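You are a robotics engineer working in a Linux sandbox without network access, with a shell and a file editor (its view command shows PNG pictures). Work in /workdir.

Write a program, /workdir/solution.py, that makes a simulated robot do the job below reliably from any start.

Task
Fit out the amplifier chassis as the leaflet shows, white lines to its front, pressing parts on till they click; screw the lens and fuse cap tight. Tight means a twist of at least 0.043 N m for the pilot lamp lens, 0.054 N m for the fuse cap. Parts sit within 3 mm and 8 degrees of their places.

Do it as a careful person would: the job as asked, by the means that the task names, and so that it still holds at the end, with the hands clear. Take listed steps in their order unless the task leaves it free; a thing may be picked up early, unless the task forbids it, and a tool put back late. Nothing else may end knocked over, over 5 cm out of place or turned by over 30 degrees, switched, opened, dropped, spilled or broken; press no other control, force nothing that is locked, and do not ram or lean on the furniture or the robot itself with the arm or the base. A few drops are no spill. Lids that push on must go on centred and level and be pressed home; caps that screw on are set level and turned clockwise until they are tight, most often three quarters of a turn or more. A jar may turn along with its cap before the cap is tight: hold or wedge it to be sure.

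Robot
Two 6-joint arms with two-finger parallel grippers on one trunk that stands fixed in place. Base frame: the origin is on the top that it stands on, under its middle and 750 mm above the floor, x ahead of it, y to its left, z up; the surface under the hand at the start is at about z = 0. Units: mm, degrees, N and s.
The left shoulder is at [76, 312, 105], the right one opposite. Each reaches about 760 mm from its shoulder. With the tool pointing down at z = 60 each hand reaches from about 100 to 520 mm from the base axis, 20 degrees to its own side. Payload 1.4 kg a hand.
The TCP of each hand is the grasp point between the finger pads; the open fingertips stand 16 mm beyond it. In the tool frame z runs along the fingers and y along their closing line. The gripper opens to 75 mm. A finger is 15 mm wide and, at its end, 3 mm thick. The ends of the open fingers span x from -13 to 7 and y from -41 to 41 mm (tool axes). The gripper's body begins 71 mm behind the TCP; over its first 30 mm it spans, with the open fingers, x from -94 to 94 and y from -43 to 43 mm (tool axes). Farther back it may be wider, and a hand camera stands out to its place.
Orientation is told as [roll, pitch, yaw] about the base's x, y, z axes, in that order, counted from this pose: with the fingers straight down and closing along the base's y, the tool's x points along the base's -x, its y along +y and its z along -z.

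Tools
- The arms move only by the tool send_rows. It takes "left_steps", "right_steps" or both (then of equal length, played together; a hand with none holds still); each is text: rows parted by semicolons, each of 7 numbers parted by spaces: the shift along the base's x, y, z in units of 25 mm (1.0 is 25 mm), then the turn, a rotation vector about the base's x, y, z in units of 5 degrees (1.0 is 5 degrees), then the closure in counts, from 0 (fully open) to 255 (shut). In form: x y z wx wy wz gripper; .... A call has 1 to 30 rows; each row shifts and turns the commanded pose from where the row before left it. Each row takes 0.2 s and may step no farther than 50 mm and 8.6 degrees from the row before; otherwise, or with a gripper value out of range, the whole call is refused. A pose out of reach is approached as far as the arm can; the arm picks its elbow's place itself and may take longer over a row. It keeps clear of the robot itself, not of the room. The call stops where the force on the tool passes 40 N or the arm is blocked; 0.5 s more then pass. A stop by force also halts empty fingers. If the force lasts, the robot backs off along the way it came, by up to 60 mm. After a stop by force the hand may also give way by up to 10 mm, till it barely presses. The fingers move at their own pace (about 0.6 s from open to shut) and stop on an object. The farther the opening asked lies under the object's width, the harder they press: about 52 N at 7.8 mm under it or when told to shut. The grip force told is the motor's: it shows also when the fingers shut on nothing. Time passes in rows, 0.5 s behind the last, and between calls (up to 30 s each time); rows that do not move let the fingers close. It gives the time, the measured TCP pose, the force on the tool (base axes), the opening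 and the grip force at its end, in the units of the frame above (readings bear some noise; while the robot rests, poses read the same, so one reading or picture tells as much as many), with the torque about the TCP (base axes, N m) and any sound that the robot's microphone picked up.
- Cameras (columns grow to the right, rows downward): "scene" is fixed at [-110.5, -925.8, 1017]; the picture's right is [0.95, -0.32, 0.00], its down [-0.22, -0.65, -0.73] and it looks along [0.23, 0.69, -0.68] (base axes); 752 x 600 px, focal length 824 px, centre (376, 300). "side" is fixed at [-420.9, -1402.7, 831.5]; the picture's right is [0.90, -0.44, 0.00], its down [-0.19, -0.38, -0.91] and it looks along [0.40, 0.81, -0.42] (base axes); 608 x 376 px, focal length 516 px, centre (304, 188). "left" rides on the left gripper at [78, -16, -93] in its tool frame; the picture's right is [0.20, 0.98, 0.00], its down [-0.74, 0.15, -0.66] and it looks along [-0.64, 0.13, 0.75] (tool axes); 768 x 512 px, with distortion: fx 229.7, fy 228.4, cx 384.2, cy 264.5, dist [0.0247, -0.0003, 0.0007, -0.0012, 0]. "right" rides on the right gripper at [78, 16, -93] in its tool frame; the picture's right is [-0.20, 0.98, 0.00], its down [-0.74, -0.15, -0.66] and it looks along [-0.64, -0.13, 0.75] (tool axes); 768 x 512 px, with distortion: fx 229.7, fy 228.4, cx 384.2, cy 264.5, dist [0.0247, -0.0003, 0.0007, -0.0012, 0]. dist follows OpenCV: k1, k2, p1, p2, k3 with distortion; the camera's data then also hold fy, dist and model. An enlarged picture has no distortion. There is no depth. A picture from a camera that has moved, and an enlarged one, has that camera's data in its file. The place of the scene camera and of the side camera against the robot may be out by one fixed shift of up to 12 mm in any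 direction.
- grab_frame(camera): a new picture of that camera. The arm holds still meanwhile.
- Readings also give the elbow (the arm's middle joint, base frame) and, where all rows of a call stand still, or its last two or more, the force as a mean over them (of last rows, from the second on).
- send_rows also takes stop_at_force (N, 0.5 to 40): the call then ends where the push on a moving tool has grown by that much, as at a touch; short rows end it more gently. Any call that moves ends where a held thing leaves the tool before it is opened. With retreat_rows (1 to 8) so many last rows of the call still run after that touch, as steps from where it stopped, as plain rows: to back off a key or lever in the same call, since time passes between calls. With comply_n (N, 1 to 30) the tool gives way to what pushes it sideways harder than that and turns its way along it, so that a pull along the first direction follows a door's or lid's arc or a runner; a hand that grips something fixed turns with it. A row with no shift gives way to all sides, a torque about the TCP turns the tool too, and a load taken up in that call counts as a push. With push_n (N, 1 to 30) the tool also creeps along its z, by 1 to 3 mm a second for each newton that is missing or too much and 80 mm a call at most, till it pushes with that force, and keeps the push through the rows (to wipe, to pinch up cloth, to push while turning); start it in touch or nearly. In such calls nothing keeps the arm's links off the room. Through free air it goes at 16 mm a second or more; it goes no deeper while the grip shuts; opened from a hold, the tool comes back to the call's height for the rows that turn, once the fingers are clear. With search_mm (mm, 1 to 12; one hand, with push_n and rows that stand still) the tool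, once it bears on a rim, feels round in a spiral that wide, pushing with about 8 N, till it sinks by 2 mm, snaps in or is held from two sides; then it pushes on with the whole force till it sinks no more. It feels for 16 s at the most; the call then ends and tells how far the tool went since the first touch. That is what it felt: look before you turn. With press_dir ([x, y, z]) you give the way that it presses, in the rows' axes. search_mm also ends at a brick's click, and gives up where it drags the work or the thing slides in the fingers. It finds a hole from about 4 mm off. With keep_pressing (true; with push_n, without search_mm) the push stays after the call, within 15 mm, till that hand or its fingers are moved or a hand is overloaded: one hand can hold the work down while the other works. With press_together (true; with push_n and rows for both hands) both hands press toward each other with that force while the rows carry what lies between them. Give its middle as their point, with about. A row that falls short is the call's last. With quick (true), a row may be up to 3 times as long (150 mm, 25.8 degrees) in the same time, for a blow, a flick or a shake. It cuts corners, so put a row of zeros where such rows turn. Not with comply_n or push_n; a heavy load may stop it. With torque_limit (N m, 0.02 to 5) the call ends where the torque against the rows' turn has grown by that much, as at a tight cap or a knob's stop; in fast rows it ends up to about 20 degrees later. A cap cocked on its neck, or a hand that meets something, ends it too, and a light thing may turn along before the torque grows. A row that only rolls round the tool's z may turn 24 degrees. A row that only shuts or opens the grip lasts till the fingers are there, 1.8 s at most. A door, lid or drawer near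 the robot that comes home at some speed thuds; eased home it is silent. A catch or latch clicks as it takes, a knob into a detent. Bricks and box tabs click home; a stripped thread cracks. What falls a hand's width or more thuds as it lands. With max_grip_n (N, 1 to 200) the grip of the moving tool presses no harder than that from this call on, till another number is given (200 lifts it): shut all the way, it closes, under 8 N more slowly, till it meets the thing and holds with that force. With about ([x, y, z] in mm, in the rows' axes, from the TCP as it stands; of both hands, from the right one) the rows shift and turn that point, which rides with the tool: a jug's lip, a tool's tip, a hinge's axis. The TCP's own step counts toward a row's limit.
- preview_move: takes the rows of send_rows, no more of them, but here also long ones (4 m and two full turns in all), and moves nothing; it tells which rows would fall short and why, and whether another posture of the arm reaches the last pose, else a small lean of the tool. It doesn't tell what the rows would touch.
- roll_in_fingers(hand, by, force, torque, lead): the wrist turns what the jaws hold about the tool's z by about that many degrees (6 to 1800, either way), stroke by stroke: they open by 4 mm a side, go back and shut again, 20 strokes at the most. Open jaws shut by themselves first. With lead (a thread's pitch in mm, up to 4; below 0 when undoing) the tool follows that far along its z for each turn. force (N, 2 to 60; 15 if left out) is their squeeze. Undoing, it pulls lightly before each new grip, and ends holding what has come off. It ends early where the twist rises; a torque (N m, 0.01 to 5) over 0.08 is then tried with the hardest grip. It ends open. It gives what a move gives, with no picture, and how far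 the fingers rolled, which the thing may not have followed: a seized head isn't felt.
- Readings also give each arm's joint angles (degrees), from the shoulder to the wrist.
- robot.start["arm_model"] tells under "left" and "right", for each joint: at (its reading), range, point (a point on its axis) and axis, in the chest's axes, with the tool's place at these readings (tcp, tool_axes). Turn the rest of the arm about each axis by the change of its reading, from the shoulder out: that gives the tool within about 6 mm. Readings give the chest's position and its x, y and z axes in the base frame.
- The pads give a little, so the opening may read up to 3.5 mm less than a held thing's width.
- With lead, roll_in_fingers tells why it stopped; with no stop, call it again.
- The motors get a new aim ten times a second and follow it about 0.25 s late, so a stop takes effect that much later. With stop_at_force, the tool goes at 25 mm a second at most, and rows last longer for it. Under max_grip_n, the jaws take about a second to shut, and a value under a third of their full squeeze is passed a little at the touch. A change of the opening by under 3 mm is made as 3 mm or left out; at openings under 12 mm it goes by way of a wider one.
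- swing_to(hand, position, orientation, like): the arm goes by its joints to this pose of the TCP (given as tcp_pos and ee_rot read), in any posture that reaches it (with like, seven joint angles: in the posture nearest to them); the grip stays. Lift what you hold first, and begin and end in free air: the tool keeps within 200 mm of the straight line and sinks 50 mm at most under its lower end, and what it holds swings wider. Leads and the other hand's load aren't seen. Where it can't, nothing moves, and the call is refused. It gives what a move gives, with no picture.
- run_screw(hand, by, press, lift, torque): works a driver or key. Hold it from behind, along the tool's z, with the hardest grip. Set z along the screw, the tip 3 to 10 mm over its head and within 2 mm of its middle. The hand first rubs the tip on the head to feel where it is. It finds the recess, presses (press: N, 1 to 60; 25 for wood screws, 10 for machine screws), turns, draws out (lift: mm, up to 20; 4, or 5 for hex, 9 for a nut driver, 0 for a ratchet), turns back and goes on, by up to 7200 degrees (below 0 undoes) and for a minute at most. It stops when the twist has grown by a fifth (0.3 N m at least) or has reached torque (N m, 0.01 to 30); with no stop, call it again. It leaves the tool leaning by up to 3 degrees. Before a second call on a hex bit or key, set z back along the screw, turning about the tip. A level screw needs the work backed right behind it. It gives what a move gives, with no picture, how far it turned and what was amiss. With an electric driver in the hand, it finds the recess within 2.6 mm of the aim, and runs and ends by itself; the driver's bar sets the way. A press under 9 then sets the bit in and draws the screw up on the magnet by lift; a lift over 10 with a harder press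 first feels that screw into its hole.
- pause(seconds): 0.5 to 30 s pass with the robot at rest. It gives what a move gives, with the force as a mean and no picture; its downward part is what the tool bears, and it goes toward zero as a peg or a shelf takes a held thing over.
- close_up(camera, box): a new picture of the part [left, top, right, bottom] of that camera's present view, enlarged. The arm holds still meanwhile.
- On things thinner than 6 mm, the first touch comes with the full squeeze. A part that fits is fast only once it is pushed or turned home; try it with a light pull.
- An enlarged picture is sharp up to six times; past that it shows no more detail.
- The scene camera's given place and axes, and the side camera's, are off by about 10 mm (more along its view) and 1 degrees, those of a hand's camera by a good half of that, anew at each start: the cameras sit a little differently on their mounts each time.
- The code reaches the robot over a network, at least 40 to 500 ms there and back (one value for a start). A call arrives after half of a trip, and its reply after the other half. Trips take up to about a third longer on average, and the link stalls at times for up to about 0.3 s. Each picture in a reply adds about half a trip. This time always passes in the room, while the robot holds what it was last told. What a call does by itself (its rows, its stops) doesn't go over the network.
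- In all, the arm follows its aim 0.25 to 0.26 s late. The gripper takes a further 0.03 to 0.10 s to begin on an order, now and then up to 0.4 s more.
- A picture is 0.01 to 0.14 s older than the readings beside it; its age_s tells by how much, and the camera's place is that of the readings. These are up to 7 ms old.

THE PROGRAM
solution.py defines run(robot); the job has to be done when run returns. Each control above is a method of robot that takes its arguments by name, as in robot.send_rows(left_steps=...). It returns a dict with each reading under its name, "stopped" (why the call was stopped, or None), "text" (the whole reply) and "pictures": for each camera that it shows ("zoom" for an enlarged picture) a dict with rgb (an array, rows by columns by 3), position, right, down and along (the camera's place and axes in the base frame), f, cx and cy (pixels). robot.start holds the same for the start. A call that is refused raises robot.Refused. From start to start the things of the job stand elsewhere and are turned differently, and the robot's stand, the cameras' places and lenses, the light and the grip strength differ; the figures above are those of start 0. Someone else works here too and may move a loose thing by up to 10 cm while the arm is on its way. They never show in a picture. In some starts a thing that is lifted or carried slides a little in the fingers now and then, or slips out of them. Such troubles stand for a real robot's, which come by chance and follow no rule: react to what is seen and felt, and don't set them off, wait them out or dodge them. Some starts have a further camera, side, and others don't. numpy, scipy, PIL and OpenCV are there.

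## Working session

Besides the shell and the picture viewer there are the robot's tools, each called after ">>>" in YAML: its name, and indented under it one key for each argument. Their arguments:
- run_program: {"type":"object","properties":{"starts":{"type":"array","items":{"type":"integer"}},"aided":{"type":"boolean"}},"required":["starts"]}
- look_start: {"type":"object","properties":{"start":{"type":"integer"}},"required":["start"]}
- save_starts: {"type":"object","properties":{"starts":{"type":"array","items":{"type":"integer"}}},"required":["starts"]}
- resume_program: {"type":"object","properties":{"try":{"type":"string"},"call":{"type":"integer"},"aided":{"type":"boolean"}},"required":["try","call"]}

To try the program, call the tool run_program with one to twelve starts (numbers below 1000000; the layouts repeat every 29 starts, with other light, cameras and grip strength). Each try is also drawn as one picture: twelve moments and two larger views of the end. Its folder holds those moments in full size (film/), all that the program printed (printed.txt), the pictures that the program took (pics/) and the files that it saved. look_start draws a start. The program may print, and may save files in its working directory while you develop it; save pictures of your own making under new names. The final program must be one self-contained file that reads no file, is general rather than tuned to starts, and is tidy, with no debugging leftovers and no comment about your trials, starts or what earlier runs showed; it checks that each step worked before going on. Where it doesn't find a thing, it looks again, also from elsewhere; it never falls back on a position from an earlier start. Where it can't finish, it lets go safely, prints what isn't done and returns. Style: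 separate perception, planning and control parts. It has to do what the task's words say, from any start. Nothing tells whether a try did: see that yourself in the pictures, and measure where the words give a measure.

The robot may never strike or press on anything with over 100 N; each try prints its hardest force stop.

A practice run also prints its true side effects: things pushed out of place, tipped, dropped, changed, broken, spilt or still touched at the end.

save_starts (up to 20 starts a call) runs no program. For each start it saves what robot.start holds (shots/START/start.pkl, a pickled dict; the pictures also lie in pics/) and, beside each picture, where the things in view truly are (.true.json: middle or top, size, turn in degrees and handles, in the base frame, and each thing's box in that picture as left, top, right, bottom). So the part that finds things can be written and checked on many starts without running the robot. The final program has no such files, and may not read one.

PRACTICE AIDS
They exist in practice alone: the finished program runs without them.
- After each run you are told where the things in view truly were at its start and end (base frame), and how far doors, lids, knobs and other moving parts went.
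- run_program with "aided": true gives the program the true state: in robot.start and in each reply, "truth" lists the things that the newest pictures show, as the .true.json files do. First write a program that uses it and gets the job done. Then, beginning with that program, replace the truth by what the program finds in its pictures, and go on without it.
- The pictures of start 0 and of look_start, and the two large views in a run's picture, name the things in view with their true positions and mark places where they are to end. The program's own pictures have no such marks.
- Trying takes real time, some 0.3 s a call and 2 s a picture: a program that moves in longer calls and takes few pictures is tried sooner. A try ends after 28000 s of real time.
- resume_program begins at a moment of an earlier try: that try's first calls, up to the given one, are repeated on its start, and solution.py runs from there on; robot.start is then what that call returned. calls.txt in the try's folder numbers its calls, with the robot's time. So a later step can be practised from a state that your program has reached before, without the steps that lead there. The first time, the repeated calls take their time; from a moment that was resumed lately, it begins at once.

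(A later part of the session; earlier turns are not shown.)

```bash
cd /workdir; cat src/g_moves.py
```

```text
# ======================================================================================
# Planning: the next move for a part. It goes to its seat if one hold suits both ends. Else it
# is stood upright where a hand can take it from above, or first laid down where that can be done.
# All costs are in the same units, of which one more move costs MOVE.
# ======================================================================================

MOVE = 12.0
SPINS = np.arange(0, 360, 15)
TURNS = np.array([pose(rot(EZ * angle)) for angle in SPINS])
SUMS = (np.arange(len(SPINS))[:, None] + np.arange(len(SPINS))) % len(SPINS)


def grips_at(spin, lean, height, deep, aside):
    """Poses of the tool in a part's frame: it leans from the part's axis, and the axis at this
    height passes so deep beyond the TCP and so far aside from it."""
    grips = np.tile(np.eye(4), (len(spin), 1, 1))
    grips[:, :3, :3] = Rotation.from_euler("ZY", np.column_stack([spin, lean]), degrees=True).as_matrix() @ TOOL_DOWN
    grips[:, :3, 3] = np.outer(height, EZ) + np.einsum("nij,nj->ni", grips[:, :3, :3], np.column_stack([1 + 0 * deep, aside, -deep]))
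    return grips


class Holds:
    """Ways to hold a kind of part, short of a turn round its axis.

    For each: the tool's pose in the part's frame, how far it leans from the axis, the gap and a
    cost, which is infinite if the pads would not bear."""

    def __init__(self, kind, grips):
        heights = np.arange(0.25, kind.length, 0.5)
        x, _, z = np.einsum("nji,nhj->inh", grips[:, :3, :3], np.outer(heights, EZ) - grips[:, None, :3, 3])
        radii = kind.girth(heights) * ((z < 16) & (x < 7) & (x > finger_edge(z)))
        touched = (radii > radii.max(1, keepdims=True) - 0.5) & (radii > 0)
        count = np.maximum(touched.sum(1), 1)
        deep = np.where(touched, z, 16).min(1)
        self.grips, self.gaps = grips, 2 * radii.max(1)
        self.leans = np.round(np.degrees(np.arccos(np.clip(-grips[:, 2, 2], -1, 1))))
        self.costs = 60 / np.minimum(count, 50) + 5 * (self.gaps < 1.4 * kind.radius) + self.leans / 200
        self.costs += (self.leans > 30) * (np.abs(touched @ heights / count - kind.length / 2) / 25 + 0.15 * np.maximum(deep - 6, 0))
        self.costs[(count < 8) | (z.min(1) < -48) | (deep > 13.2) | (np.where(touched, z, -99).max(1) < 4)] = np.inf


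@functools.lru_cache(maxsize=None)
def usual_grips(kind):
    rows = []
    for lean in [0] + [sign * lean for lean in (12, 25, 40, 50, 57, 66, 78, 90, 105, 120, 135) for sign in (1, -1)]:
        step = 7.0 if kind.length > 35 else 3.0 if abs(lean) > 30 else 1.5
        rows += [(0, lean, height, deep, 0) for height in np.arange(kind.length - 2, 2, -step) for deep in (11, 6.5)[:1 + (abs(lean) > 30)]]
    grips = grips_at(*np.array(rows).T)
    return grips[np.isfinite(Holds(kind, grips).costs)]


def way_back(kind, grip):
    """How far the tool has to draw back from a grip for its fingertips to be well off the part."""
    if angle_between(grip[:3, 2], -EZ) > 30:
        return 38.0
    return kind.length - grip[2, 3] + 16 + 8


class Move:
    """An arm takes a part with the tool at grip, in the part's frame, and brings it to the pose place."""

    def __init__(self, cost, arm=None, part=None, grip=None, gap=0.0, opening=0.0, place=None):
        self.cost, self.arm, self.part, self.grip = cost, arm, part, grip
        self.gap, self.opening, self.place, self.seated = gap, opening, place, False

    def tool_at_end(self, held):
        """The tool's pose that brings the part to its place, if the part has the pose held in the tool frame."""
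        R = self.place[:3, :3]
        if not (self.seated and self.part.kind.line):
            comes = (self.place @ self.grip @ held)[:3, :3]
            R = align(comes[:, 2], R[:, 2]) @ comes
        return pose(R, self.place[:3, 3]) @ inv(held)


def cheapest(moves):
    return min(moves, key=lambda move: move.cost, default=Move(np.inf))


class Planner:
    """Plans for one part and its seat. rooms holds what each arm has to keep clear of.

    whim spreads the costs at random, so that a move that has failed need not be chosen again."""

    def __init__(self, rooms, ground, part, seat, whim, random, spare=12.0):
        self.rooms, self.ground, self.part, self.seat, self.kind = rooms, ground, part, seat, part.kind
        self.opening, self.whim, self.random = 2 * part.kind.radius + spare, whim, random
        self.holds, self.takes = Holds(part.kind, usual_grips(part.kind)), {}
        straight = np.flatnonzero(self.holds.leans <= (0 if seat.lead else 12 if seat.pressed else 25))
        self.fits = {arm: self._fits(arm, straight) for arm in rooms}
        self.least_fit = min(fit.min(initial=3 * MOVE) for _, fit in self.fits.values())

    def room_for_hand(self, arm, tools):
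        """For poses of the open hand: how far the joints keep from their limits, and the hand from the room."""
        margin = arm.kinematics.margin(arm.model.rough_joints(tools))
        groups = hand_groups(round(self.opening), round(2 * self.kind.radius - 1), arm.kinematics.sign_of_side)
        clear = np.full(margin.shape, -99.0)
        clear[margin > 0] = self.rooms[arm].least_distance(tools[margin > 0], groups, 6.0)
        return margin, clear

    def _strain(self, arm, tools, among):
        """The cost of having the open hand at each of these poses; infinite where it cannot be."""
        margin, clear = self.room_for_hand(arm, tools[among])
        strain = np.full(among.shape, np.inf)
        strain[among] = np.where((margin > 5) & (clear > 0.7), 3 / (np.abs(clear) + 0.7) - 0.45, np.inf) + 0.25 * np.maximum(13 - margin, 0)
        return strain

    def _table(self, arm, T, chosen, rise=25.0):
        """The costs of the chosen holds (rows) at each turn (columns) on the part at a pose.

        The hand also has to rise from there and to draw back along its fingers."""
        tools = T @ TURNS @ self.holds.grips[chosen, None]
        back, raised = tools.copy(), tools.copy()
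        back[..., 3] -= tools[..., 2] * np.array([way_back(self.kind, grip) for grip in self.holds.grips[chosen]])[:, None, None]
        raised[..., 2, 3] += rise
        margin = np.minimum(*[arm.kinematics.margin(arm.model.rough_joints(poses)) for poses in (back, raised)])
        table = self._strain(arm, tools, margin > 4) + 0.2 * np.maximum(9 - margin, 0)
        return table + 0.3 * self._strain(arm, back, np.isfinite(table)) + self.whim * self.random.random(table.shape)

    def _fits(self, arm, chosen):
        """The holds with which an arm can seat the part, and their costs."""
        seat = self.seat
        table = self._table(arm, seat.pose(seat.home), chosen, seat.clear + 7 - seat.home)
        table += (self.holds.costs + self.holds.leans / 8)[chosen, None]
        if seat.lead:
            sweep = np.isfinite(table).sum(1, keepdims=True) * 15
            table += np.where(sweep < 75, np.inf, 1500 / np.maximum(sweep, 1) - 4)
        elif self.kind.pins[0] and self.kind.line:
            table += 1.5 * (np.abs(wrap(SPINS - 180)) > 50)
        best = np.argsort(table.min(1))[:10]
        best = best[np.isfinite(table[best].min(1))]
        return chosen[best], table[best]

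    def _takes(self, arm):
        """The costs of all holds on the part where it is."""
        if arm not in self.takes:
            self.takes[arm] = self._table(arm, self.part.T, np.arange(len(self.holds.costs))) + self.holds.costs[:, None]
        return self.takes[arm]

    def can_be_taken(self):
        return any(np.isfinite(self._takes(arm)).any() for arm in self.rooms)

    def take_only_by(self, offers):
        """Lets the part be taken by these (arm, grip, cost) alone."""
        first = len(self.holds.grips)
        self.holds = Holds(self.kind, np.array([*self.holds.grips] + [grip for _, grip, _ in offers]))
        self.takes = {arm: np.full((len(self.holds.grips), len(SPINS)), np.inf) for arm in self.rooms}
        for row, (arm, _, cost) in enumerate(offers, first):
            self.takes[arm][row, 0] = cost
        return self

    def reach_in(self):
        """For a part that none of the usual holds can get at: seeks the clearest grips between and beside them."""
        low, high = vec(-180, -135, 2, 8, -4), vec(180, 135, self.kind.length - 2, 13, 4)
        offers = []
        for arm in self.rooms:
            guesses = self.random.uniform(low, high, (12000, 5))
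            for step in range(7):
                holds = Holds(self.kind, grips_at(*guesses.T)) if step else None
                tools = self.part.T @ grips_at(*guesses.T)
                margin, clear = self.room_for_hand(arm, tools)
                back = np.minimum(*self.room_for_hand(arm, tools @ pose(p=-30 * EZ))) if step else margin
                costs = -3 * np.minimum(np.minimum(clear, margin - 6), back - 3) + (holds.costs if step else 0)
                best = np.argsort(costs)[:40 if step else 150]
                found = [(arm, grips_at(*guesses[i:i + 1].T)[0], costs[i] + 18) for i in best[:6] if clear[i] > -0.5 and min(margin[i], back[i]) > 0]
                spread = self.random.normal(size=(500, 5)) * (8, 8, 4, 1.5, 1.5) * 0.7 ** step
                guesses = np.concatenate([guesses[best], np.clip(guesses[self.random.choice(best, 500)] + spread, low, high)])
            offers += found
        return self.take_only_by(offers)

    def _move(self, arm, chosen, table, T, future):
        """The best move to the pose T, or to a turn of it, with the future costs of each turn."""
        if not len(chosen):
            return Move(np.inf)
        total = self._takes(arm)[chosen, :, None] + table[:, SUMS] + future
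        row, spin, turn = np.unravel_index(total.argmin(), total.shape)
        hold = chosen[row]
        return Move(total.min(), arm, self.part, TURNS[spin] @ self.holds.grips[hold], self.holds.gaps[hold],
                    self.opening, T @ TURNS[turn])

    def _best_takes(self, arm, count):
        """The cheapest holds on the part where it is, of as many different leans as may be."""
        costs, leans = self._takes(arm).min(1), self.holds.leans
        rank = costs + 0.5 * np.sum((leans == leans[:, None]) & (costs < costs[:, None]), 1)
        best = np.argsort(rank)[:count]
        return best[np.isfinite(costs[best])]

    def to_seat(self):
        turns = np.where(SPINS == 0, 0.0, np.inf if self.kind.line else 0.0)
        move = cheapest(self._move(arm, *self.fits[arm], self.seat.pose(self.seat.home), turns) for arm in self.rooms)
        move.seated = True
        return move

    def _onward(self, spot):
        """For the part upright at a spot, at each turn: the cost of getting it to its seat from there."""
        costs = np.full(len(SPINS), self.least_fit + 2 * MOVE + norm(spot - self.seat.place) / 25)
        for arm, (chosen, fit) in self.fits.items():
            if len(chosen):
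                table = self._table(arm, pose(p=spot), chosen)
                costs = np.minimum(costs, (fit[:, :, None] + table[:, SUMS]).min((0, 1)))
        if not self.kind.line:
            return np.full(len(SPINS), MOVE + costs.min())
        return MOVE + ndimage.gaussian_filter1d(costs, 1 if self.part.line_seen else 2.5, mode="wrap")

    def _spots(self, arm, size, count):
        """Free, flat places of this radius in an arm's reach, the best first, each with a cost."""
        spots = np.stack(np.meshgrid(np.arange(-170, 131, 15.0), np.arange(-500, 521, 15.0), [0.0]), -1).reshape(-1, 3)
        spots[:, 2] = self.ground.under(spots)
        around = self.ground.under(spots[:, None] + (size + 4) * np.array([level(a) for a in range(0, 360, 30)]))
        spots = spots[np.all(around == spots[:, 2:], 1) & np.isin(spots[:, 2], (0, MAT_TOP, CHASSIS_TOP))]
        out = np.linalg.norm(spots - arm.foot, axis=1)
        spots = spots[(out > 150) & (out < 480)]
        room = self.rooms[arm]
        beside = np.array([s.T[2, 3] + s.half[2] for s in room.solids]) > spots[:, 2:] + 1
        free = np.where(beside, room.distances(spots + 12 * EZ), np.inf).min(1) - size
        costs = 0.05 * np.maximum(35 - free, 0) + 1.2 * (spots[:, 2] == 0) + 4 * (spots[:, 2] == CHASSIS_TOP)
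        costs += np.linalg.norm(spots - self.part.middle, axis=1) / 250 + np.linalg.norm(spots - self.seat.place, axis=1) / 400
        picked = []
        for i in np.argsort(costs)[free[np.argsort(costs)] > 9]:
            if len(picked) < count and all(norm(spots[i] - spot) > 40 for spot, _ in picked):
                picked.append((spots[i], costs[i]))
        return picked

    def upright(self):
        best = Move(np.inf)
        for arm in self.rooms:
            chosen = self._best_takes(arm, 28)
            least = self._takes(arm).min() + MOVE + self.least_fit
            for spot, cost in self._spots(arm, self.kind.radius, 50) if len(chosen) else []:
                if np.isfinite(best.cost) and cost + least > best.cost - 0.8:
                    break
                table = self._table(arm, pose(p=spot), chosen)
                if np.isfinite(table).any():
                    best = cheapest([best, self._move(arm, chosen, table, pose(p=spot), self._onward(spot) + cost)])
        return best

    def laid_down(self):
        """The best move that leaves the part lying so that the same arm can stand it up."""
        holds, best = self.holds, Move(np.inf)
        leaning = np.flatnonzero((holds.leans >= 50) & (holds.leans <= 57))
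        leaning = leaning[np.argsort(holds.costs[leaning])][:24]
        for arm in self.rooms:
            chosen = self._best_takes(arm, 12)
            if not len(chosen):
                continue
            stands = [self._table(arm, pose(p=spot), leaning).min(1) + cost for spot, cost in self._spots(arm, self.kind.radius, 14)]
            stands = np.min(stands, 0, initial=2 * MOVE) + holds.costs[leaning]
            raising = np.argsort(stands)[:8]
            for spot, cost in self._spots(arm, self.kind.length / 2, 8):
                for angle in range(0, 360, 30):
                    T = placed(self.kind, spot + self.kind.radius * EZ, level(angle), EZ).T
                    table = self._table(arm, T, chosen)
                    if np.isfinite(table).any():
                        onward = (self._table(arm, T, leaning[raising]).min(1) + stands[raising]).min()
                        best = cheapest([best, self._move(arm, chosen, table, T, 2.5 * MOVE + cost + min(onward, 2 * MOVE))])
        return best


def next_move(planners, steps=(Planner.to_seat, Planner.upright, Planner.laid_down)):
    """The best move of the first sort that any of these planners finds."""
    for step in steps:
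        move = cheapest(step(planner) for planner in planners)
        if np.isfinite(move.cost):
            return move
    return None
```

```bash
cd /workdir; cat src/h_arm.py src/i_cell.py
```

```text
# ======================================================================================
# Control: one arm. Its joints are soft, so it is told poses through its model, and presses
# by aiming beyond what it touches.
# ======================================================================================


class Setback(Exception):
    """A step did not go as it should."""


class GiveUp(Exception):
    """The job cannot go on."""


def closure_for(gap):
    return int(np.clip(round(255 * (1 - gap / OPEN)), 0, 255))


class Arm:
    BENCH_GUESS = vec(260.0, 120.0, 0.0)

    def __init__(self, robot, name):
        self.robot, self.name = robot, name
        self.kinematics = Kinematics(robot.start["arm_model"][name], robot.start["chest position"])
        self.model = ArmModel(self.kinematics, self.BENCH_GUESS)
        self.rest_posture = vec(12.0 * self.kinematics.sign_of_side, -28.0, 108.0, 80.0, 0.0, 0.0)
        self.closure, self.play, self.q, self.clicked = 0, 0.0, None, False
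        self.part, self.held, self.held_gap = None, None, 0.0
        self._note(robot.start)
        self.aim = self.read

    def _note(self, reply):
        self.reply = reply
        self.read = pose_from_reading(reply[f"{self.name}_tcp_pos"], reply[f"{self.name}_ee_rot"])
        q = self.kinematics.inverse(self.read)
        self._note_swing(self.kinematics.from_reading(reply[f"{self.name}_joint angles"]) if np.isnan(q).any() else q)
        self.gap = reply[f"{self.name}_finger_gap"]
        self.clicked |= bool(re.search(r"heard:.*(snap|click)", reply["text"]))
        if self.part:
            self.part.T = self.tool @ self.held

    def _note_swing(self, q):
        if self.q is not None:
            self.play = float(np.clip(self.play + (q[0] - self.q[0]) / 0.15, -1, 1))
        self.q = q

    @property
    def tool(self):
        """Where the tool truly is."""
        return self.model.tool(self.q, self.play)

    @property
    def aimed(self):
        """Where the tool would truly be if it touched nothing."""
        q = self.kinematics.inverse(self.aim)
        return self.tool if np.isnan(q).any() else self.model.tool(q, self.play)

    @property
    def foot(self):
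        return self.model.on_bench(self.kinematics.base * (1, 1, 0))

    @property
    def load(self):
        """The held part as balls in the tool frame."""
        return Part(self.part.kind, self.held).balls() if self.part else None

    def solids(self, q=None):
        """The arm as an obstacle for the other one."""
        (shoulder, elbow, wrist, root), T = self.model.chain(self.q if q is None else q)
        return [post(shoulder + 45 * EZ, 65), rod(shoulder, elbow, 45), rod(elbow, wrist, 45), rod(wrist, root, 45),
                Solid(T @ pose(p=(5, 0, -120)), (105, 62, 60)), Solid(T @ pose(p=(-35, 0, -22)), (45, 50, 38))]

    def stand_solids(self):
        """The arm's own foot, and the mast that stands between the arms."""
        x, y, _ = self.foot
        mast = self.model.on_bench(vec(-20, 0, 0)) * (1, 1, 0)
        return [block((x - 41, x + 41, y - 105, y + 105), 15.0), post(vec(x, y, 130), 48), post(mast + 700 * EZ, 75)]

    def posture(self, T):
        q = self.model.joints(T, self.play)
        if self.kinematics.margin(q) < 0:
            raise Setback(f"a pose is out of the {self.name} arm's reach")
        return q

    def _row(self, A, B):
        step = np.concatenate([(B[:3, 3] - A[:3, 3]) / 25.0, rotvec(B[:3, :3] @ A[:3, :3].T) / 5.0])
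        return " ".join(f"{v:.4f}" for v in step) + f" {self.closure}"

    def _send(self, aims, **options):
        """Steps through these aims, given as the motors read them; gives why it was stopped, if it was."""
        for first in range(0, len(aims), 30):
            poses = [self.aim] + aims[first:first + 30]
            rows = "; ".join(self._row(A, B) for A, B in zip(poses, poses[1:]))
            try:
                self._note(self.robot.send_rows(**{f"{self.name}_steps": rows}, **options))
            except self.robot.Refused as refusal:
                raise Setback(f"a move was refused: {refusal}")
            stopped = self.reply["stopped"]
            self.aim = self.read if stopped else poses[-1]
            if self.part and (stopped or self.gap < 0.5 * self.held_gap):
                self._note(self.robot.pause(seconds=0.5))
                if self.gap < 0.5 * self.held_gap:
                    raise Setback(f"the {self.part.kind.name} has left the fingers")
            if stopped:
                return stopped
        return None

    def _send_all(self, aims, **options):
        stopped = self._send(aims, **options)
        if stopped:
            raise Setback(f"the {self.name} arm was stopped: {stopped}")

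    def follow(self, path, stride=42.0):
        """Goes through a path of postures in free air, slowing down at its corners."""
        aims, self.aim = [], self.read
        for a, b in zip(path, path[1:]):
            fine = [self.kinematics.forward(q) for q in np.linspace(a, b, 17)]
            gaps = np.array([pose_gap(A, B) for A, B in zip(fine, fine[1:])]).max(0) * 16
            count = math.ceil(max(gaps[0] / stride, gaps[1] / 8.2, 0.01))
            pace = np.concatenate([[0.35], np.ones(count - 1), [0.45, 0.2]])
            aims += [self.kinematics.forward(a + (b - a) * share) for share in np.cumsum(pace) / pace.sum()]
            self._note_swing(b)
        self._send_all(aims)

    def _aims(self, poses, stride):
        """The aims along straight lines through true poses, at most a stride apart."""
        aims = [self.aim]
        for T in poses:
            A, B = aims[-1], self.kinematics.forward(self.posture(T))
            distance, angle = pose_gap(A, B)
            count = math.ceil(max(distance / stride, angle / 8.4, 0.01))
            aims += [blend(A, B, (i + 1) / count) for i in range(count)]
        return aims[1:]

    def glide(self, *poses, stride=8.0):
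        self._send_all(self._aims(poses, stride))

    def twist(self, poses, torque):
        """Turns through true poses; gives whether this much torque has stopped it."""
        stopped = self._send(self._aims(poses, 12.0), torque_limit=torque)
        if stopped and "torque" not in stopped:
            raise Setback(f"the {self.name} arm was stopped: {stopped}")
        return bool(stopped)

    def settle(self, T, within=0.8, tries=3):
        """Corrects what the soft joints leave over; only for use in free air."""
        for _ in range(tries):
            if max(pose_gap(self.tool, T)) < within:
                break
            self.aim = self.read
            self.glide(T, stride=6.0)

    def press(self, q, force):
        """Presses the held part's foot straight down on what has stopped it at a posture."""
        start = self.kinematics.inverse(self.aim)
        goal = np.clip(self.kinematics.pressing(q, self.held[:3, 3], force), self.kinematics.low + 1, self.kinematics.high - 1)
        count = math.ceil(np.abs(goal - start).max() / 0.8 + 0.01)
        self._send([self.kinematics.forward(step) for step in np.linspace(start, goal, count + 1)[1:]])

    def set_gap(self, gap, force=200):
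        self.closure = closure_for(gap)
        self._send([self.aim], max_grip_n=force)

    def grip(self, part, force):
        """Closes the fingers on a part, which comes to lie midway between them."""
        self.set_gap(0, force)
        held = inv(self.tool) @ part.T
        touch = held[:3, 3] + held[:3, 2] * ((10 * EZ - held[:3, 3]) @ held[:3, 2])
        R = align(held[:3, 2], held[:3, 2] * (1, 0, 1))
        self.held = pose(R @ held[:3, :3], touch * (1, 0, 1) + R @ (held[:3, 3] - touch))
        self.part, self.held_gap = part, self.gap

    def release(self, gap):
        self.part = None
        self.set_gap(gap)

    def picture(self, box=None):
        """A picture from the hand's camera, or an enlarged part of it, with the lens's true pose."""
        if box is None:
            reply = self.robot.grab_frame(camera=self.name)
        else:
            reply = self.robot.close_up(camera=self.name, box=[int(round(b)) for b in box])
        view = View(reply["pictures"]["zoom" if box is not None else self.name])
        view.shot = Shot(self.q, self.play, inv(self.read) @ view.T)
        view.past_fingers = view.shot.lens[:3, :3].T @ vec(1.0, 0.0, 0.62)
        view.T, view.gap = self.model.camera(view.shot), self.gap
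        return view


# ======================================================================================
# Control: both arms on the bench. Moves them clear of everything and looks for the parts.
# ======================================================================================

TIP_WINDOW = (256, 165, 512, 336)

# For each arm: where it looks to learn its errors (target, lean of the view, heading of the hand),
# where it then looks for parts, the area that this covers and the parts that are laid out there.
SIGHTS = {"left": [((0, 120, 59), (0, 0), None), ((-20, 280, 20), (0, 0), 70), ((0, 60, 59), (0, 0.3), -100),
                   ((-30, 180, 59), (0.2, 0), -80)],
          "right": [((-20, -170, 59), (0, 0), None), ((-30, -150, 59), (0, -0.2), 130), ((-30, -190, 40), (0, 0), -20)]}
LOOKS = {"left": [((-40, 290), (0, 0)), ((-40, 410), (0, 0)), ((0, 510), (0, -0.2)), ((60, 430), (0, 0)),
                  ((130, 460), (-0.2, -0.1)), ((130, 300), (-0.2, 0)), ((50, 290), (0, 0)), ((0, 360), (-0.5, 0))],
         "right": [((-105, -130), (-0.15, 0)), ((-80, -220), (0, 0)), ((-60, -310), (0, 0)), ((-60, -430), (0, 0)),
                   ((50, -450), (0, 0)), ((50, -370), (0, 0)), ((50, -270), (0, 0))]}
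AREAS = {"left": [(-125, 190, 205, 550)], "right": [(-135, 125, -520, -205), (-135, -90, -205, -60)]}
LAID_OUT = {"left": [POWER, RECTIFIER, CAPACITOR, PREAMP], "right": [SHIELD, LENS, CAP, BLACK_KNOB, RED_KNOB]}


class Cell:
    """The two arms with what is known of the bench."""

    def __init__(self, robot):
        self.arms = [Arm(robot, "left"), Arm(robot, "right")]
        self.edges, self.ground = bench_edges(), Ground()
        self.parts = []
        self.unseen = {"left": [block(AREAS["left"][0], 88.0)], "right": [block(AREAS["right"][0], 65.0)]}

    def other(self, arm):
        return self.arms[1 - self.arms.index(arm)]

    def things(self, arm, without=None):
        """What stands on the bench round an arm."""
        solids = floors() + fixtures() + furniture() + arm.stand_solids()
        return solids + [solid for part in self.parts if part is not without for solid in part.solids()]

    def clearance(self, arm, gap=0.0):
        room = Room(self.things(arm, arm.part) + self.unseen[arm.name] + self.other(arm).solids())
        return Clearance(arm.model, room, max(gap, arm.gap), arm.load)

    def travel(self, arm, goal, gap=None):
        """Takes an arm to a posture by a clear path, with its fingers going to a gap on the way."""
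        clearance = self.clearance(arm, gap or 0.0)
        path = plan_path(clearance, arm.q, goal) or plan_path(clearance, arm.q, goal, 8.0)
        if path is None:
            raise Setback(f"the {arm.name} arm finds no clear path")
        if gap is not None:
            arm.closure = closure_for(gap)
        arm.follow(path)

    def rest(self, arm):
        if np.abs(arm.q - arm.rest_posture).max() > 6:
            self.travel(arm, arm.rest_posture)

    def aim(self, arm, target, distance, lean=(0, 0), heading_wanted=None):
        """Brings the camera over a target, leaning toward the arm's foot as far as it has to; False if it cannot."""
        clearance = self.clearance(arm, OPEN)
        home = unit((arm.foot - target) * (1, 1, 0))
        for farther in (1.0, 1.12, 1.3):
            for inward in (0.0, 0.15, 0.3, -0.15, 0.5, 0.75, -0.3, 1.0, 1.4):
                eye = target + farther * distance * unit(vec(*lean, 1) + inward * home)
                posture = viewpoint(clearance, arm.q, eye, target, heading_wanted=heading_wanted)
                if posture is not None:
                    self.travel(arm, posture, OPEN)
                    return True
        return False

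    def overview(self, arm):
        """A whole picture, placed by the bench's edges where it shows enough of them."""
        view = arm.picture()
        view.placed = locate_camera(arm.model, view.shot, view, self.edges, Room(self.things(arm)))
        return view

    def enlarged(self, arm, whole, target, zoom):
        half = vec(whole.width, whole.height) / (2 * zoom)
        middle = np.clip(whole.project(target), half, (whole.width, whole.height) - half)
        return arm.picture([*(middle - half), *(middle + half)])

    def scan_of(self, arm, whole, view, target, without=None):
        """Makes an enlarged picture ready, placed like the whole one that was taken with it."""
        view.T = whole.T @ inv(whole.shot.lens) @ view.shot.lens
        view.tool = view.T @ inv(arm.model.lens(view.shot))
        balls = hand_balls(round(view.gap), arm.kinematics.sign_of_side)
        view.hand = np.column_stack([apply(view.tool, balls[:, :3]), balls[:, 3]])
        return Scan(view, Room(self.things(arm, without)), norm(view.eye - target))

    def look_at(self, arm, part):
        """A close picture of a part from where the arm is."""
        whole = self.overview(arm)
        if part is arm.part:
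            part.T = arm.tool @ arm.held
        return self.scan_of(arm, whole, self.enlarged(arm, whole, part.middle, 2.5), part.middle, part)

    def look_in_hand(self, arm):
        """Brings the held part's pose up to date; gives whether it has slid."""
        scan = self.look_at(arm, arm.part)
        arm.part.T = scan.view.tool @ arm.held
        slid = find_in_hand(arm.part, scan.view.tool, scan)
        arm.held = inv(scan.view.tool) @ arm.part.T
        return slid

    def look_for_line(self, arm, part):
        """Looks at a standing part from one side after another till its white line shows."""
        for turn in (0, 90, 180, 270, 45, 135, 225, 315):
            side = level(heading(part.T[:3, 0]) + turn)
            if not part.line_seen and self.aim(arm, part.middle, 190, 0.7 * side[:2]):
                find_again(part, self.look_at(arm, part), self.ground)

    def unfold(self):
        """Draws both hands in and up from where they start, before anything is known of the bench."""
        for arm in self.arms:
            arm.follow([arm.q, vec(arm.q[0], *arm.rest_posture[1:5], arm.q[5])])

    def find_bench(self, arm):
        side = arm.kinematics.sign_of_side
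        for swing, shoulder, roll in ((-8, -20, 0), (-28, -15, -25), (-50, -3, -50), (10, -18, 10), (-35, -12, 20), (-58, 3, -30)):
            if side > 0 or swing < -40:
                arm.follow([arm.q, vec(side * swing, shoulder, 82 - shoulder, 83, 0, side * roll)])
                if self.overview(arm).placed:
                    return
        raise Setback("the chassis was not found")

    def survey(self, arm):
        """Lets an arm learn its errors, and finds the parts at its end of the bench."""
        self.find_bench(arm)
        tips, pictures, calibrated = [], [], False
        sights = [(vec(*target), 215, lean, facing) for target, lean, facing in SIGHTS[arm.name]]
        looks = [(vec(*target, 15), 238, lean, None) for target, lean in LOOKS[arm.name]]
        for number, (target, *how) in enumerate(sights + looks):
            if not self.aim(arm, target, *how):
                continue
            whole = self.overview(arm)
            if number >= len(sights):
                pictures.append((whole, self.enlarged(arm, whole, target, 2.0), target))
            if not calibrated:
                tips = tips[-5:] + [arm.picture(TIP_WINDOW)]
                calibrated = len(tips) == 6 and locate_fingertips(arm.model, tips, arm.gap)
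        if not calibrated:
            raise Setback(f"the {arm.name} camera does not show its fingertips")
        for whole, _, _ in pictures:
            place_again(arm.model, whole, self.edges, Room(self.things(arm)))
        scans = [self.scan_of(arm, *picture) for picture in pictures]
        self.parts += find_parts({kind: kind.count for kind in LAID_OUT[arm.name]}, AREAS[arm.name], scans, self.ground)
        self.parts += find_parts({FUSE: self.missing()[FUSE]}, [square(FUSE_STAND, 5)], scans, self.ground)
        self.unseen[arm.name] = []
        self.rest(arm)

    def missing(self):
        return {kind: kind.count - sum(part.kind is kind for part in self.parts) for kind in KINDS}

    def search(self, kind, near, within=np.inf, leans=((0, 0),)):
        """Looks for a missing part in ever wider circles round a place; gives whether it was found."""
        spots = [vec(x, y, 0) for x in (-170, -60, 40, 140) for y in range(-550, 551, 110)]
        spots = [near * (1, 1, 0)] + sorted(spots, key=lambda spot: norm((spot - near)[:2]))
        for lean in leans:
            for spot in spots:
                arm = min(self.arms, key=lambda arm: norm(arm.foot - spot))
                target = spot + (self.ground.under(spot) + 10) * EZ
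                if norm((spot - near)[:2]) > within:
                    break
                self.rest(self.other(arm))
                if not self.aim(arm, target, 235, lean):
                    continue
                whole = self.overview(arm)
                scan = self.scan_of(arm, whole, self.enlarged(arm, whole, target, 2.0), target)
                for balls in [part.balls() for part in self.parts] + [fixture_balls()]:
                    scan.cover(balls)
                found = find_parts(self.missing(), [square(spot, 85)], [scan], self.ground, self.parts)
                self.parts += found
                if any(part.kind is kind for part in found):
                    return True
        return False
```

```bash
cd /workdir; cat src/j_job.py
```

```text
# ======================================================================================
# Control: taking, putting down and fitting the parts
# ======================================================================================

HOVER = 7.0
TIGHT = 0.1  # N m; well over what the lens and the cap need
SCREW_GRIP = {LENS: 18, CAP: 32}


class Job:
    def __init__(self, robot):
        self.cell, self.seats = Cell(robot), leaflet()
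        self.whim, self.random = 0.0, np.random.default_rng(0)

    # -- choosing

    def planner(self, part, seat, spare=12.0):
        cell = self.cell
        rooms = {arm: Room(cell.things(arm, part) + cell.other(arm).solids(cell.other(arm).rest_posture)) for arm in cell.arms}
        return Planner(rooms, cell.ground, part, seat, self.whim, self.random, spare)

    def loose(self, kind):
        return [part for part in self.cell.parts if part.kind is kind and not part.fitted]

    def choose(self, seat):
        """The next move toward filling a seat."""
        if not self.loose(seat.kind):
            side = next((name for name, kinds in LAID_OUT.items() if seat.kind in kinds), "left")
            middle = np.reshape(AREAS[side][0], (2, 2)).mean(1)
            if not self.cell.search(seat.kind, vec(*middle, 0), leans=((0, 0), (-0.6, 0), (0, 0.5), (0, -0.5))):
                raise GiveUp(f"no {seat.kind.name} is to be seen")
        move = next_move([self.planner(part, seat) for part in self.loose(seat.kind)])
        for spare in (12.0, 8.0):
            move = move or next_move([self.planner(part, seat, spare).reach_in() for part in self.loose(seat.kind)])
        if move is None:
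            raise Setback(f"no way is found to take a {seat.kind.name}")
        return move

    def allows(self, move, tool):
        """Whether the hand that makes a move can be at a pose."""
        arm, cell = move.arm, self.cell
        hand = Clearance(arm.model, Room(cell.things(arm, move.part)), move.opening)
        return arm.kinematics.margin(arm.model.joints(tool)) > 2.5 and hand.of_hand(tool) > -1.5

    # -- taking

    def take(self, move, seat):
        """Grips and lifts the part; False if a close look shows that the move has to be planned anew."""
        arm, part, cell = move.arm, move.part, self.cell
        back = pose(p=-way_back(part.kind, move.grip) * EZ)
        before = Part(part.kind, part.T)
        cell.rest(cell.other(arm))
        cell.travel(arm, arm.posture(part.T @ move.grip @ back), move.opening)
        if not find_again(part, cell.look_at(arm, part), cell.ground):
            self.look_round_for(part)
            return False
        if move.seated and part.kind.line and not part.line_seen:
            cell.look_for_line(arm, part)
            return False
        tool = shifted(turned(before.T, rotvec(align(before.axis, part.axis)), before.middle), part.middle - before.middle) @ move.grip
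        if (norm(part.middle - before.middle) > 8 or angle_between(part.axis, before.axis) > 12
                or not self.allows(move, tool) or not self.allows(move, move.tool_at_end(inv(tool) @ part.T))):
            return False
        arm.aim = arm.read
        arm.glide(tool @ back)
        arm.settle(tool @ back, 1.2, 2)
        arm.glide(tool)
        if pose_gap(arm.tool, tool)[0] > 5:
            raise Setback(f"the fingers met something on their way to the {part.kind.name}")
        arm.settle(tool, 1.3, 1)
        arm.grip(part, SCREW_GRIP.get(part.kind, 200))
        if not 0.55 * move.gap < arm.gap < 2 * part.kind.radius + 3:
            arm.release(move.opening)
            raise Setback(f"the fingers did not close on the {part.kind.name}")
        part.line_seen &= before.tilt < 30
        arm.glide(*way_out(cell.clearance(arm), arm.tool, part), stride=6.0)
        return True

    def look_round_for(self, part):
        """Forgets a part that is not where it was thought to be, and looks for it near there."""
        self.cell.parts.remove(part)
        self.cell.search(part.kind, part.middle, 170)

    # -- putting down

    def bring(self, move, height):
        """Carries the part to this height over its place and looks at it; gives the tool's pose for the place."""
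        arm = move.arm
        self.cell.travel(arm, arm.posture(shifted(move.tool_at_end(arm.held), height * EZ)))
        self.cell.look_in_hand(arm)
        tool = move.tool_at_end(arm.held)
        if not self.allows(move, tool):
            raise Setback(f"the {move.part.kind.name} has slid in the fingers")
        arm.aim = arm.read
        return tool

    def let_go(self, move):
        arm = move.arm
        back = way_back(move.part.kind, inv(arm.held))
        arm.release(move.opening)
        arm.glide(arm.aimed @ pose(p=-back * EZ))

    def park(self, move):
        """Sets the part down at its place, feeling for the ground."""
        arm = move.arm
        tool = self.bring(move, 14.0)
        for depth in (4, 9, 14):
            arm.glide(shifted(tool, -depth * EZ), stride=4.0)
            over = arm.tool[2, 3] - tool[2, 3]
            if over > 2 - depth:
                break
        arm.glide(shifted(tool, (over - 0.3) * EZ))
        self.let_go(move)

    def put_down(self, arm, seat):
        """Puts a held part down wherever its present hold allows."""
        arm.glide(shifted(arm.tool, 2 * EZ))
        self.cell.look_in_hand(arm)
        planner = self.planner(arm.part, seat).take_only_by([(arm, inv(arm.held), 0.0)])
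        move = next_move([planner], (Planner.upright, Planner.laid_down))
        if move is None:
            raise Setback(f"no place is found for the {arm.part.kind.name}")
        self.park(move)

    # -- fitting

    def slip_past(self, arm, tool_at, rim, thorough):
        """Lowers the held part onto a rim and rubs it round there till it sinks; gives whether it has."""
        arm.glide(tool_at(rim - 7), stride=3.5)
        touch = arm.part.T[2, 3]
        if touch < rim - 3.5 and not thorough:
            return True
        for inner, outer in ((1, 2.5), (2.5, 4), (4, 5.5), (5.5, 7), (6, 3), (3, 1)):
            spiral = [shifted(tool_at(touch - 2.5), radius * level(45 * i)) for i, radius in enumerate(np.linspace(inner, outer, 24))]
            arm.glide(*spiral, tool_at(touch - 2.5), tool_at(touch - 7), stride=6.0)
            if arm.part.T[2, 3] < max(touch - 2.7, rim - 3.5):
                return True
        return False

    def press_home(self, arm, tool_at):
        """Presses ever harder till the part clicks; gives whether it has."""
        for force in (12, 20, 28, 35):
            if arm.clicked:
                break
            arm.press(arm.posture(tool_at(arm.part.T[2, 3])), force)
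        arm.glide(tool_at(arm.part.T[2, 3]))
        return arm.clicked

    def sweep(self, move, tool, seat):
        """How far the open hand can turn about a seat's axis from a pose, backward and forward."""
        arm = move.arm
        hand = Clearance(arm.model, Room(self.cell.things(arm, move.part)), move.opening - 4)

        def free(angle):
            T = turned(tool, angle * EZ, seat.place)
            return arm.kinematics.margin(arm.model.joints(T)) > 5 and hand.of_hand(T) > min(hand.of_hand(tool) - 0.5, 2.0)

        return [next(angle for angle in range(0, 361 * way, 8 * way) if not free(angle + 8 * way)) for way in (1, -1)]

    def screw(self, move, tool_at, seat):
        """Turns the part clockwise, stroke by stroke, till it is tight; gives whether it is."""
        arm, part = move.arm, move.part
        start = arm.part.T[2, 3]
        first, last = self.sweep(move, tool_at(seat.home + 1), seat)
        angle, done = 0.0, 0.0

        def at(angle, done, over=0.0):
            return turned(tool_at(max(start - seat.lead * done / 360, seat.home) + over), angle * EZ, seat.place)

        while done < 2400:
            stops = 0
            while angle > last + 8 and stops < 2:
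                push = -4.0 if done < 300 else -2.0
                stopped = arm.twist([at(a, done + angle - a, push) for a in np.arange(angle - 6, last - 1, -6)], TIGHT)
                turn = (angle - heading((arm.tool @ inv(tool_at(0)))[:3, 0]) + 30) % 360 - 30
                angle, done = angle - turn, done + turn
                if not stopped:
                    break
                stops = stops + 1 if turn < 20 else 1
            arm.glide(at(angle, done))
            if stops == 2:
                return done > 300
            arm.release(move.opening - 4)
            arm.glide(*[at(a, done, 3.0) for a in np.linspace(angle, first, math.ceil((first - angle) / 8.2) + 1)], at(first, done))
            arm.settle(at(first, done), 1.0, 2)
            part.T, angle = seat.pose(max(start - seat.lead * done / 360, seat.home)), first
            arm.grip(part, SCREW_GRIP[part.kind])
        return False

    def fit(self, move, seat):
        """Brings the held part to its seat and makes it fast there."""
        arm, part = move.arm, move.part
        for attempt in range(3):
            tool = self.bring(move, seat.clear + HOVER - seat.home)

            def tool_at(height):
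                return shifted(tool, (height - seat.home) * EZ)

            arm.glide(tool_at(seat.clear + 3))
            arm.settle(tool_at(seat.clear + 3))
            arm.clicked = False
            if all(self.slip_past(arm, tool_at, rim, attempt > 0 or seat.lead) for rim in seat.rims):
                tool = shifted(tool, (seat.place - part.T[:3, 3]) * (-1, -1, 0))
                if self.press_home(arm, tool_at) if seat.pressed else self.screw(move, tool_at, seat) if seat.lead else self.lower(arm, tool_at, seat):
                    self.let_go(move)
                    part.T, part.fitted = pose(rot(EZ * heading(part.T[:3, 0])), seat.pose(seat.home)[:3, 3]), True
                    return self.check(arm, part)
            arm.glide(tool_at(seat.clear + HOVER), stride=4.0)
        raise Setback(f"the {part.kind.name} does not go onto the {seat.name}")

    def lower(self, arm, tool_at, seat):
        arm.glide(tool_at(seat.home - 3), stride=4.0)
        arm.glide(tool_at(arm.part.T[2, 3]))
        return arm.part.T[2, 3] < seat.home + 4

    def check(self, arm, part):
        """Sees that a part has stayed on its seat."""
        if find_on_seat(part, self.cell.look_at(arm, part)):
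            return
        for lean in ((-0.6, 0), (0, 0.6), (0, -0.6)):
            if self.cell.aim(arm, part.middle, 190, lean) and find_on_seat(part, self.cell.look_at(arm, part)):
                return
        self.look_round_for(part)

    # -- the whole job

    def recover(self, seat):
        """Gets both hands empty and into free air after a setback."""
        for arm in self.cell.arms:
            part = arm.part
            if part and arm.gap < 0.5 * arm.held_gap:
                arm.part = None
                self.look_round_for(part)
            elif part:
                self.put_down(arm, seat)
            elif self.cell.clearance(arm).of_arm(arm.q) < 4:
                arm.glide(arm.tool @ pose(p=-25 * EZ))

    def fill(self, seat):
        self.whim, troubled = 0.0, False
        for _ in range(16):
            try:
                if troubled:
                    self.recover(seat)
                troubled = False
                move = self.choose(seat)
                if not self.take(move, seat):
                    self.whim += 0.2
                elif move.seated:
                    self.fit(move, seat)
                else:
                    self.park(move)
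                if move.part.fitted and move.part in self.cell.parts:
                    return
            except Setback as setback:
                print(f"{seat.kind.name}: {setback}")
                self.whim, troubled = self.whim + 0.7, True
        raise GiveUp(f"the {seat.kind.name} could not be fitted")

    def run(self):
        self.cell.unfold()
        for arm in self.cell.arms:
            self.cell.survey(arm)
        while self.seats:
            self.fill(self.seats[0])
            self.seats.pop(0)

    def finish(self):
        """Lets go of what is still held, as low down as may be, and takes the hands away."""
        for arm in self.cell.arms:
            self.cell.rest(arm)


def run(robot):
    job = Job(robot)
    try:
        job.run()
    except (Setback, GiveUp) as reason:
        print(f"Stopped: {reason}.")
    job.finish()
    print("Not done: " + "; ".join(f"{seat.kind.name} on the {seat.name}" for seat in job.seats) if job.seats else "All parts are fitted.")
```

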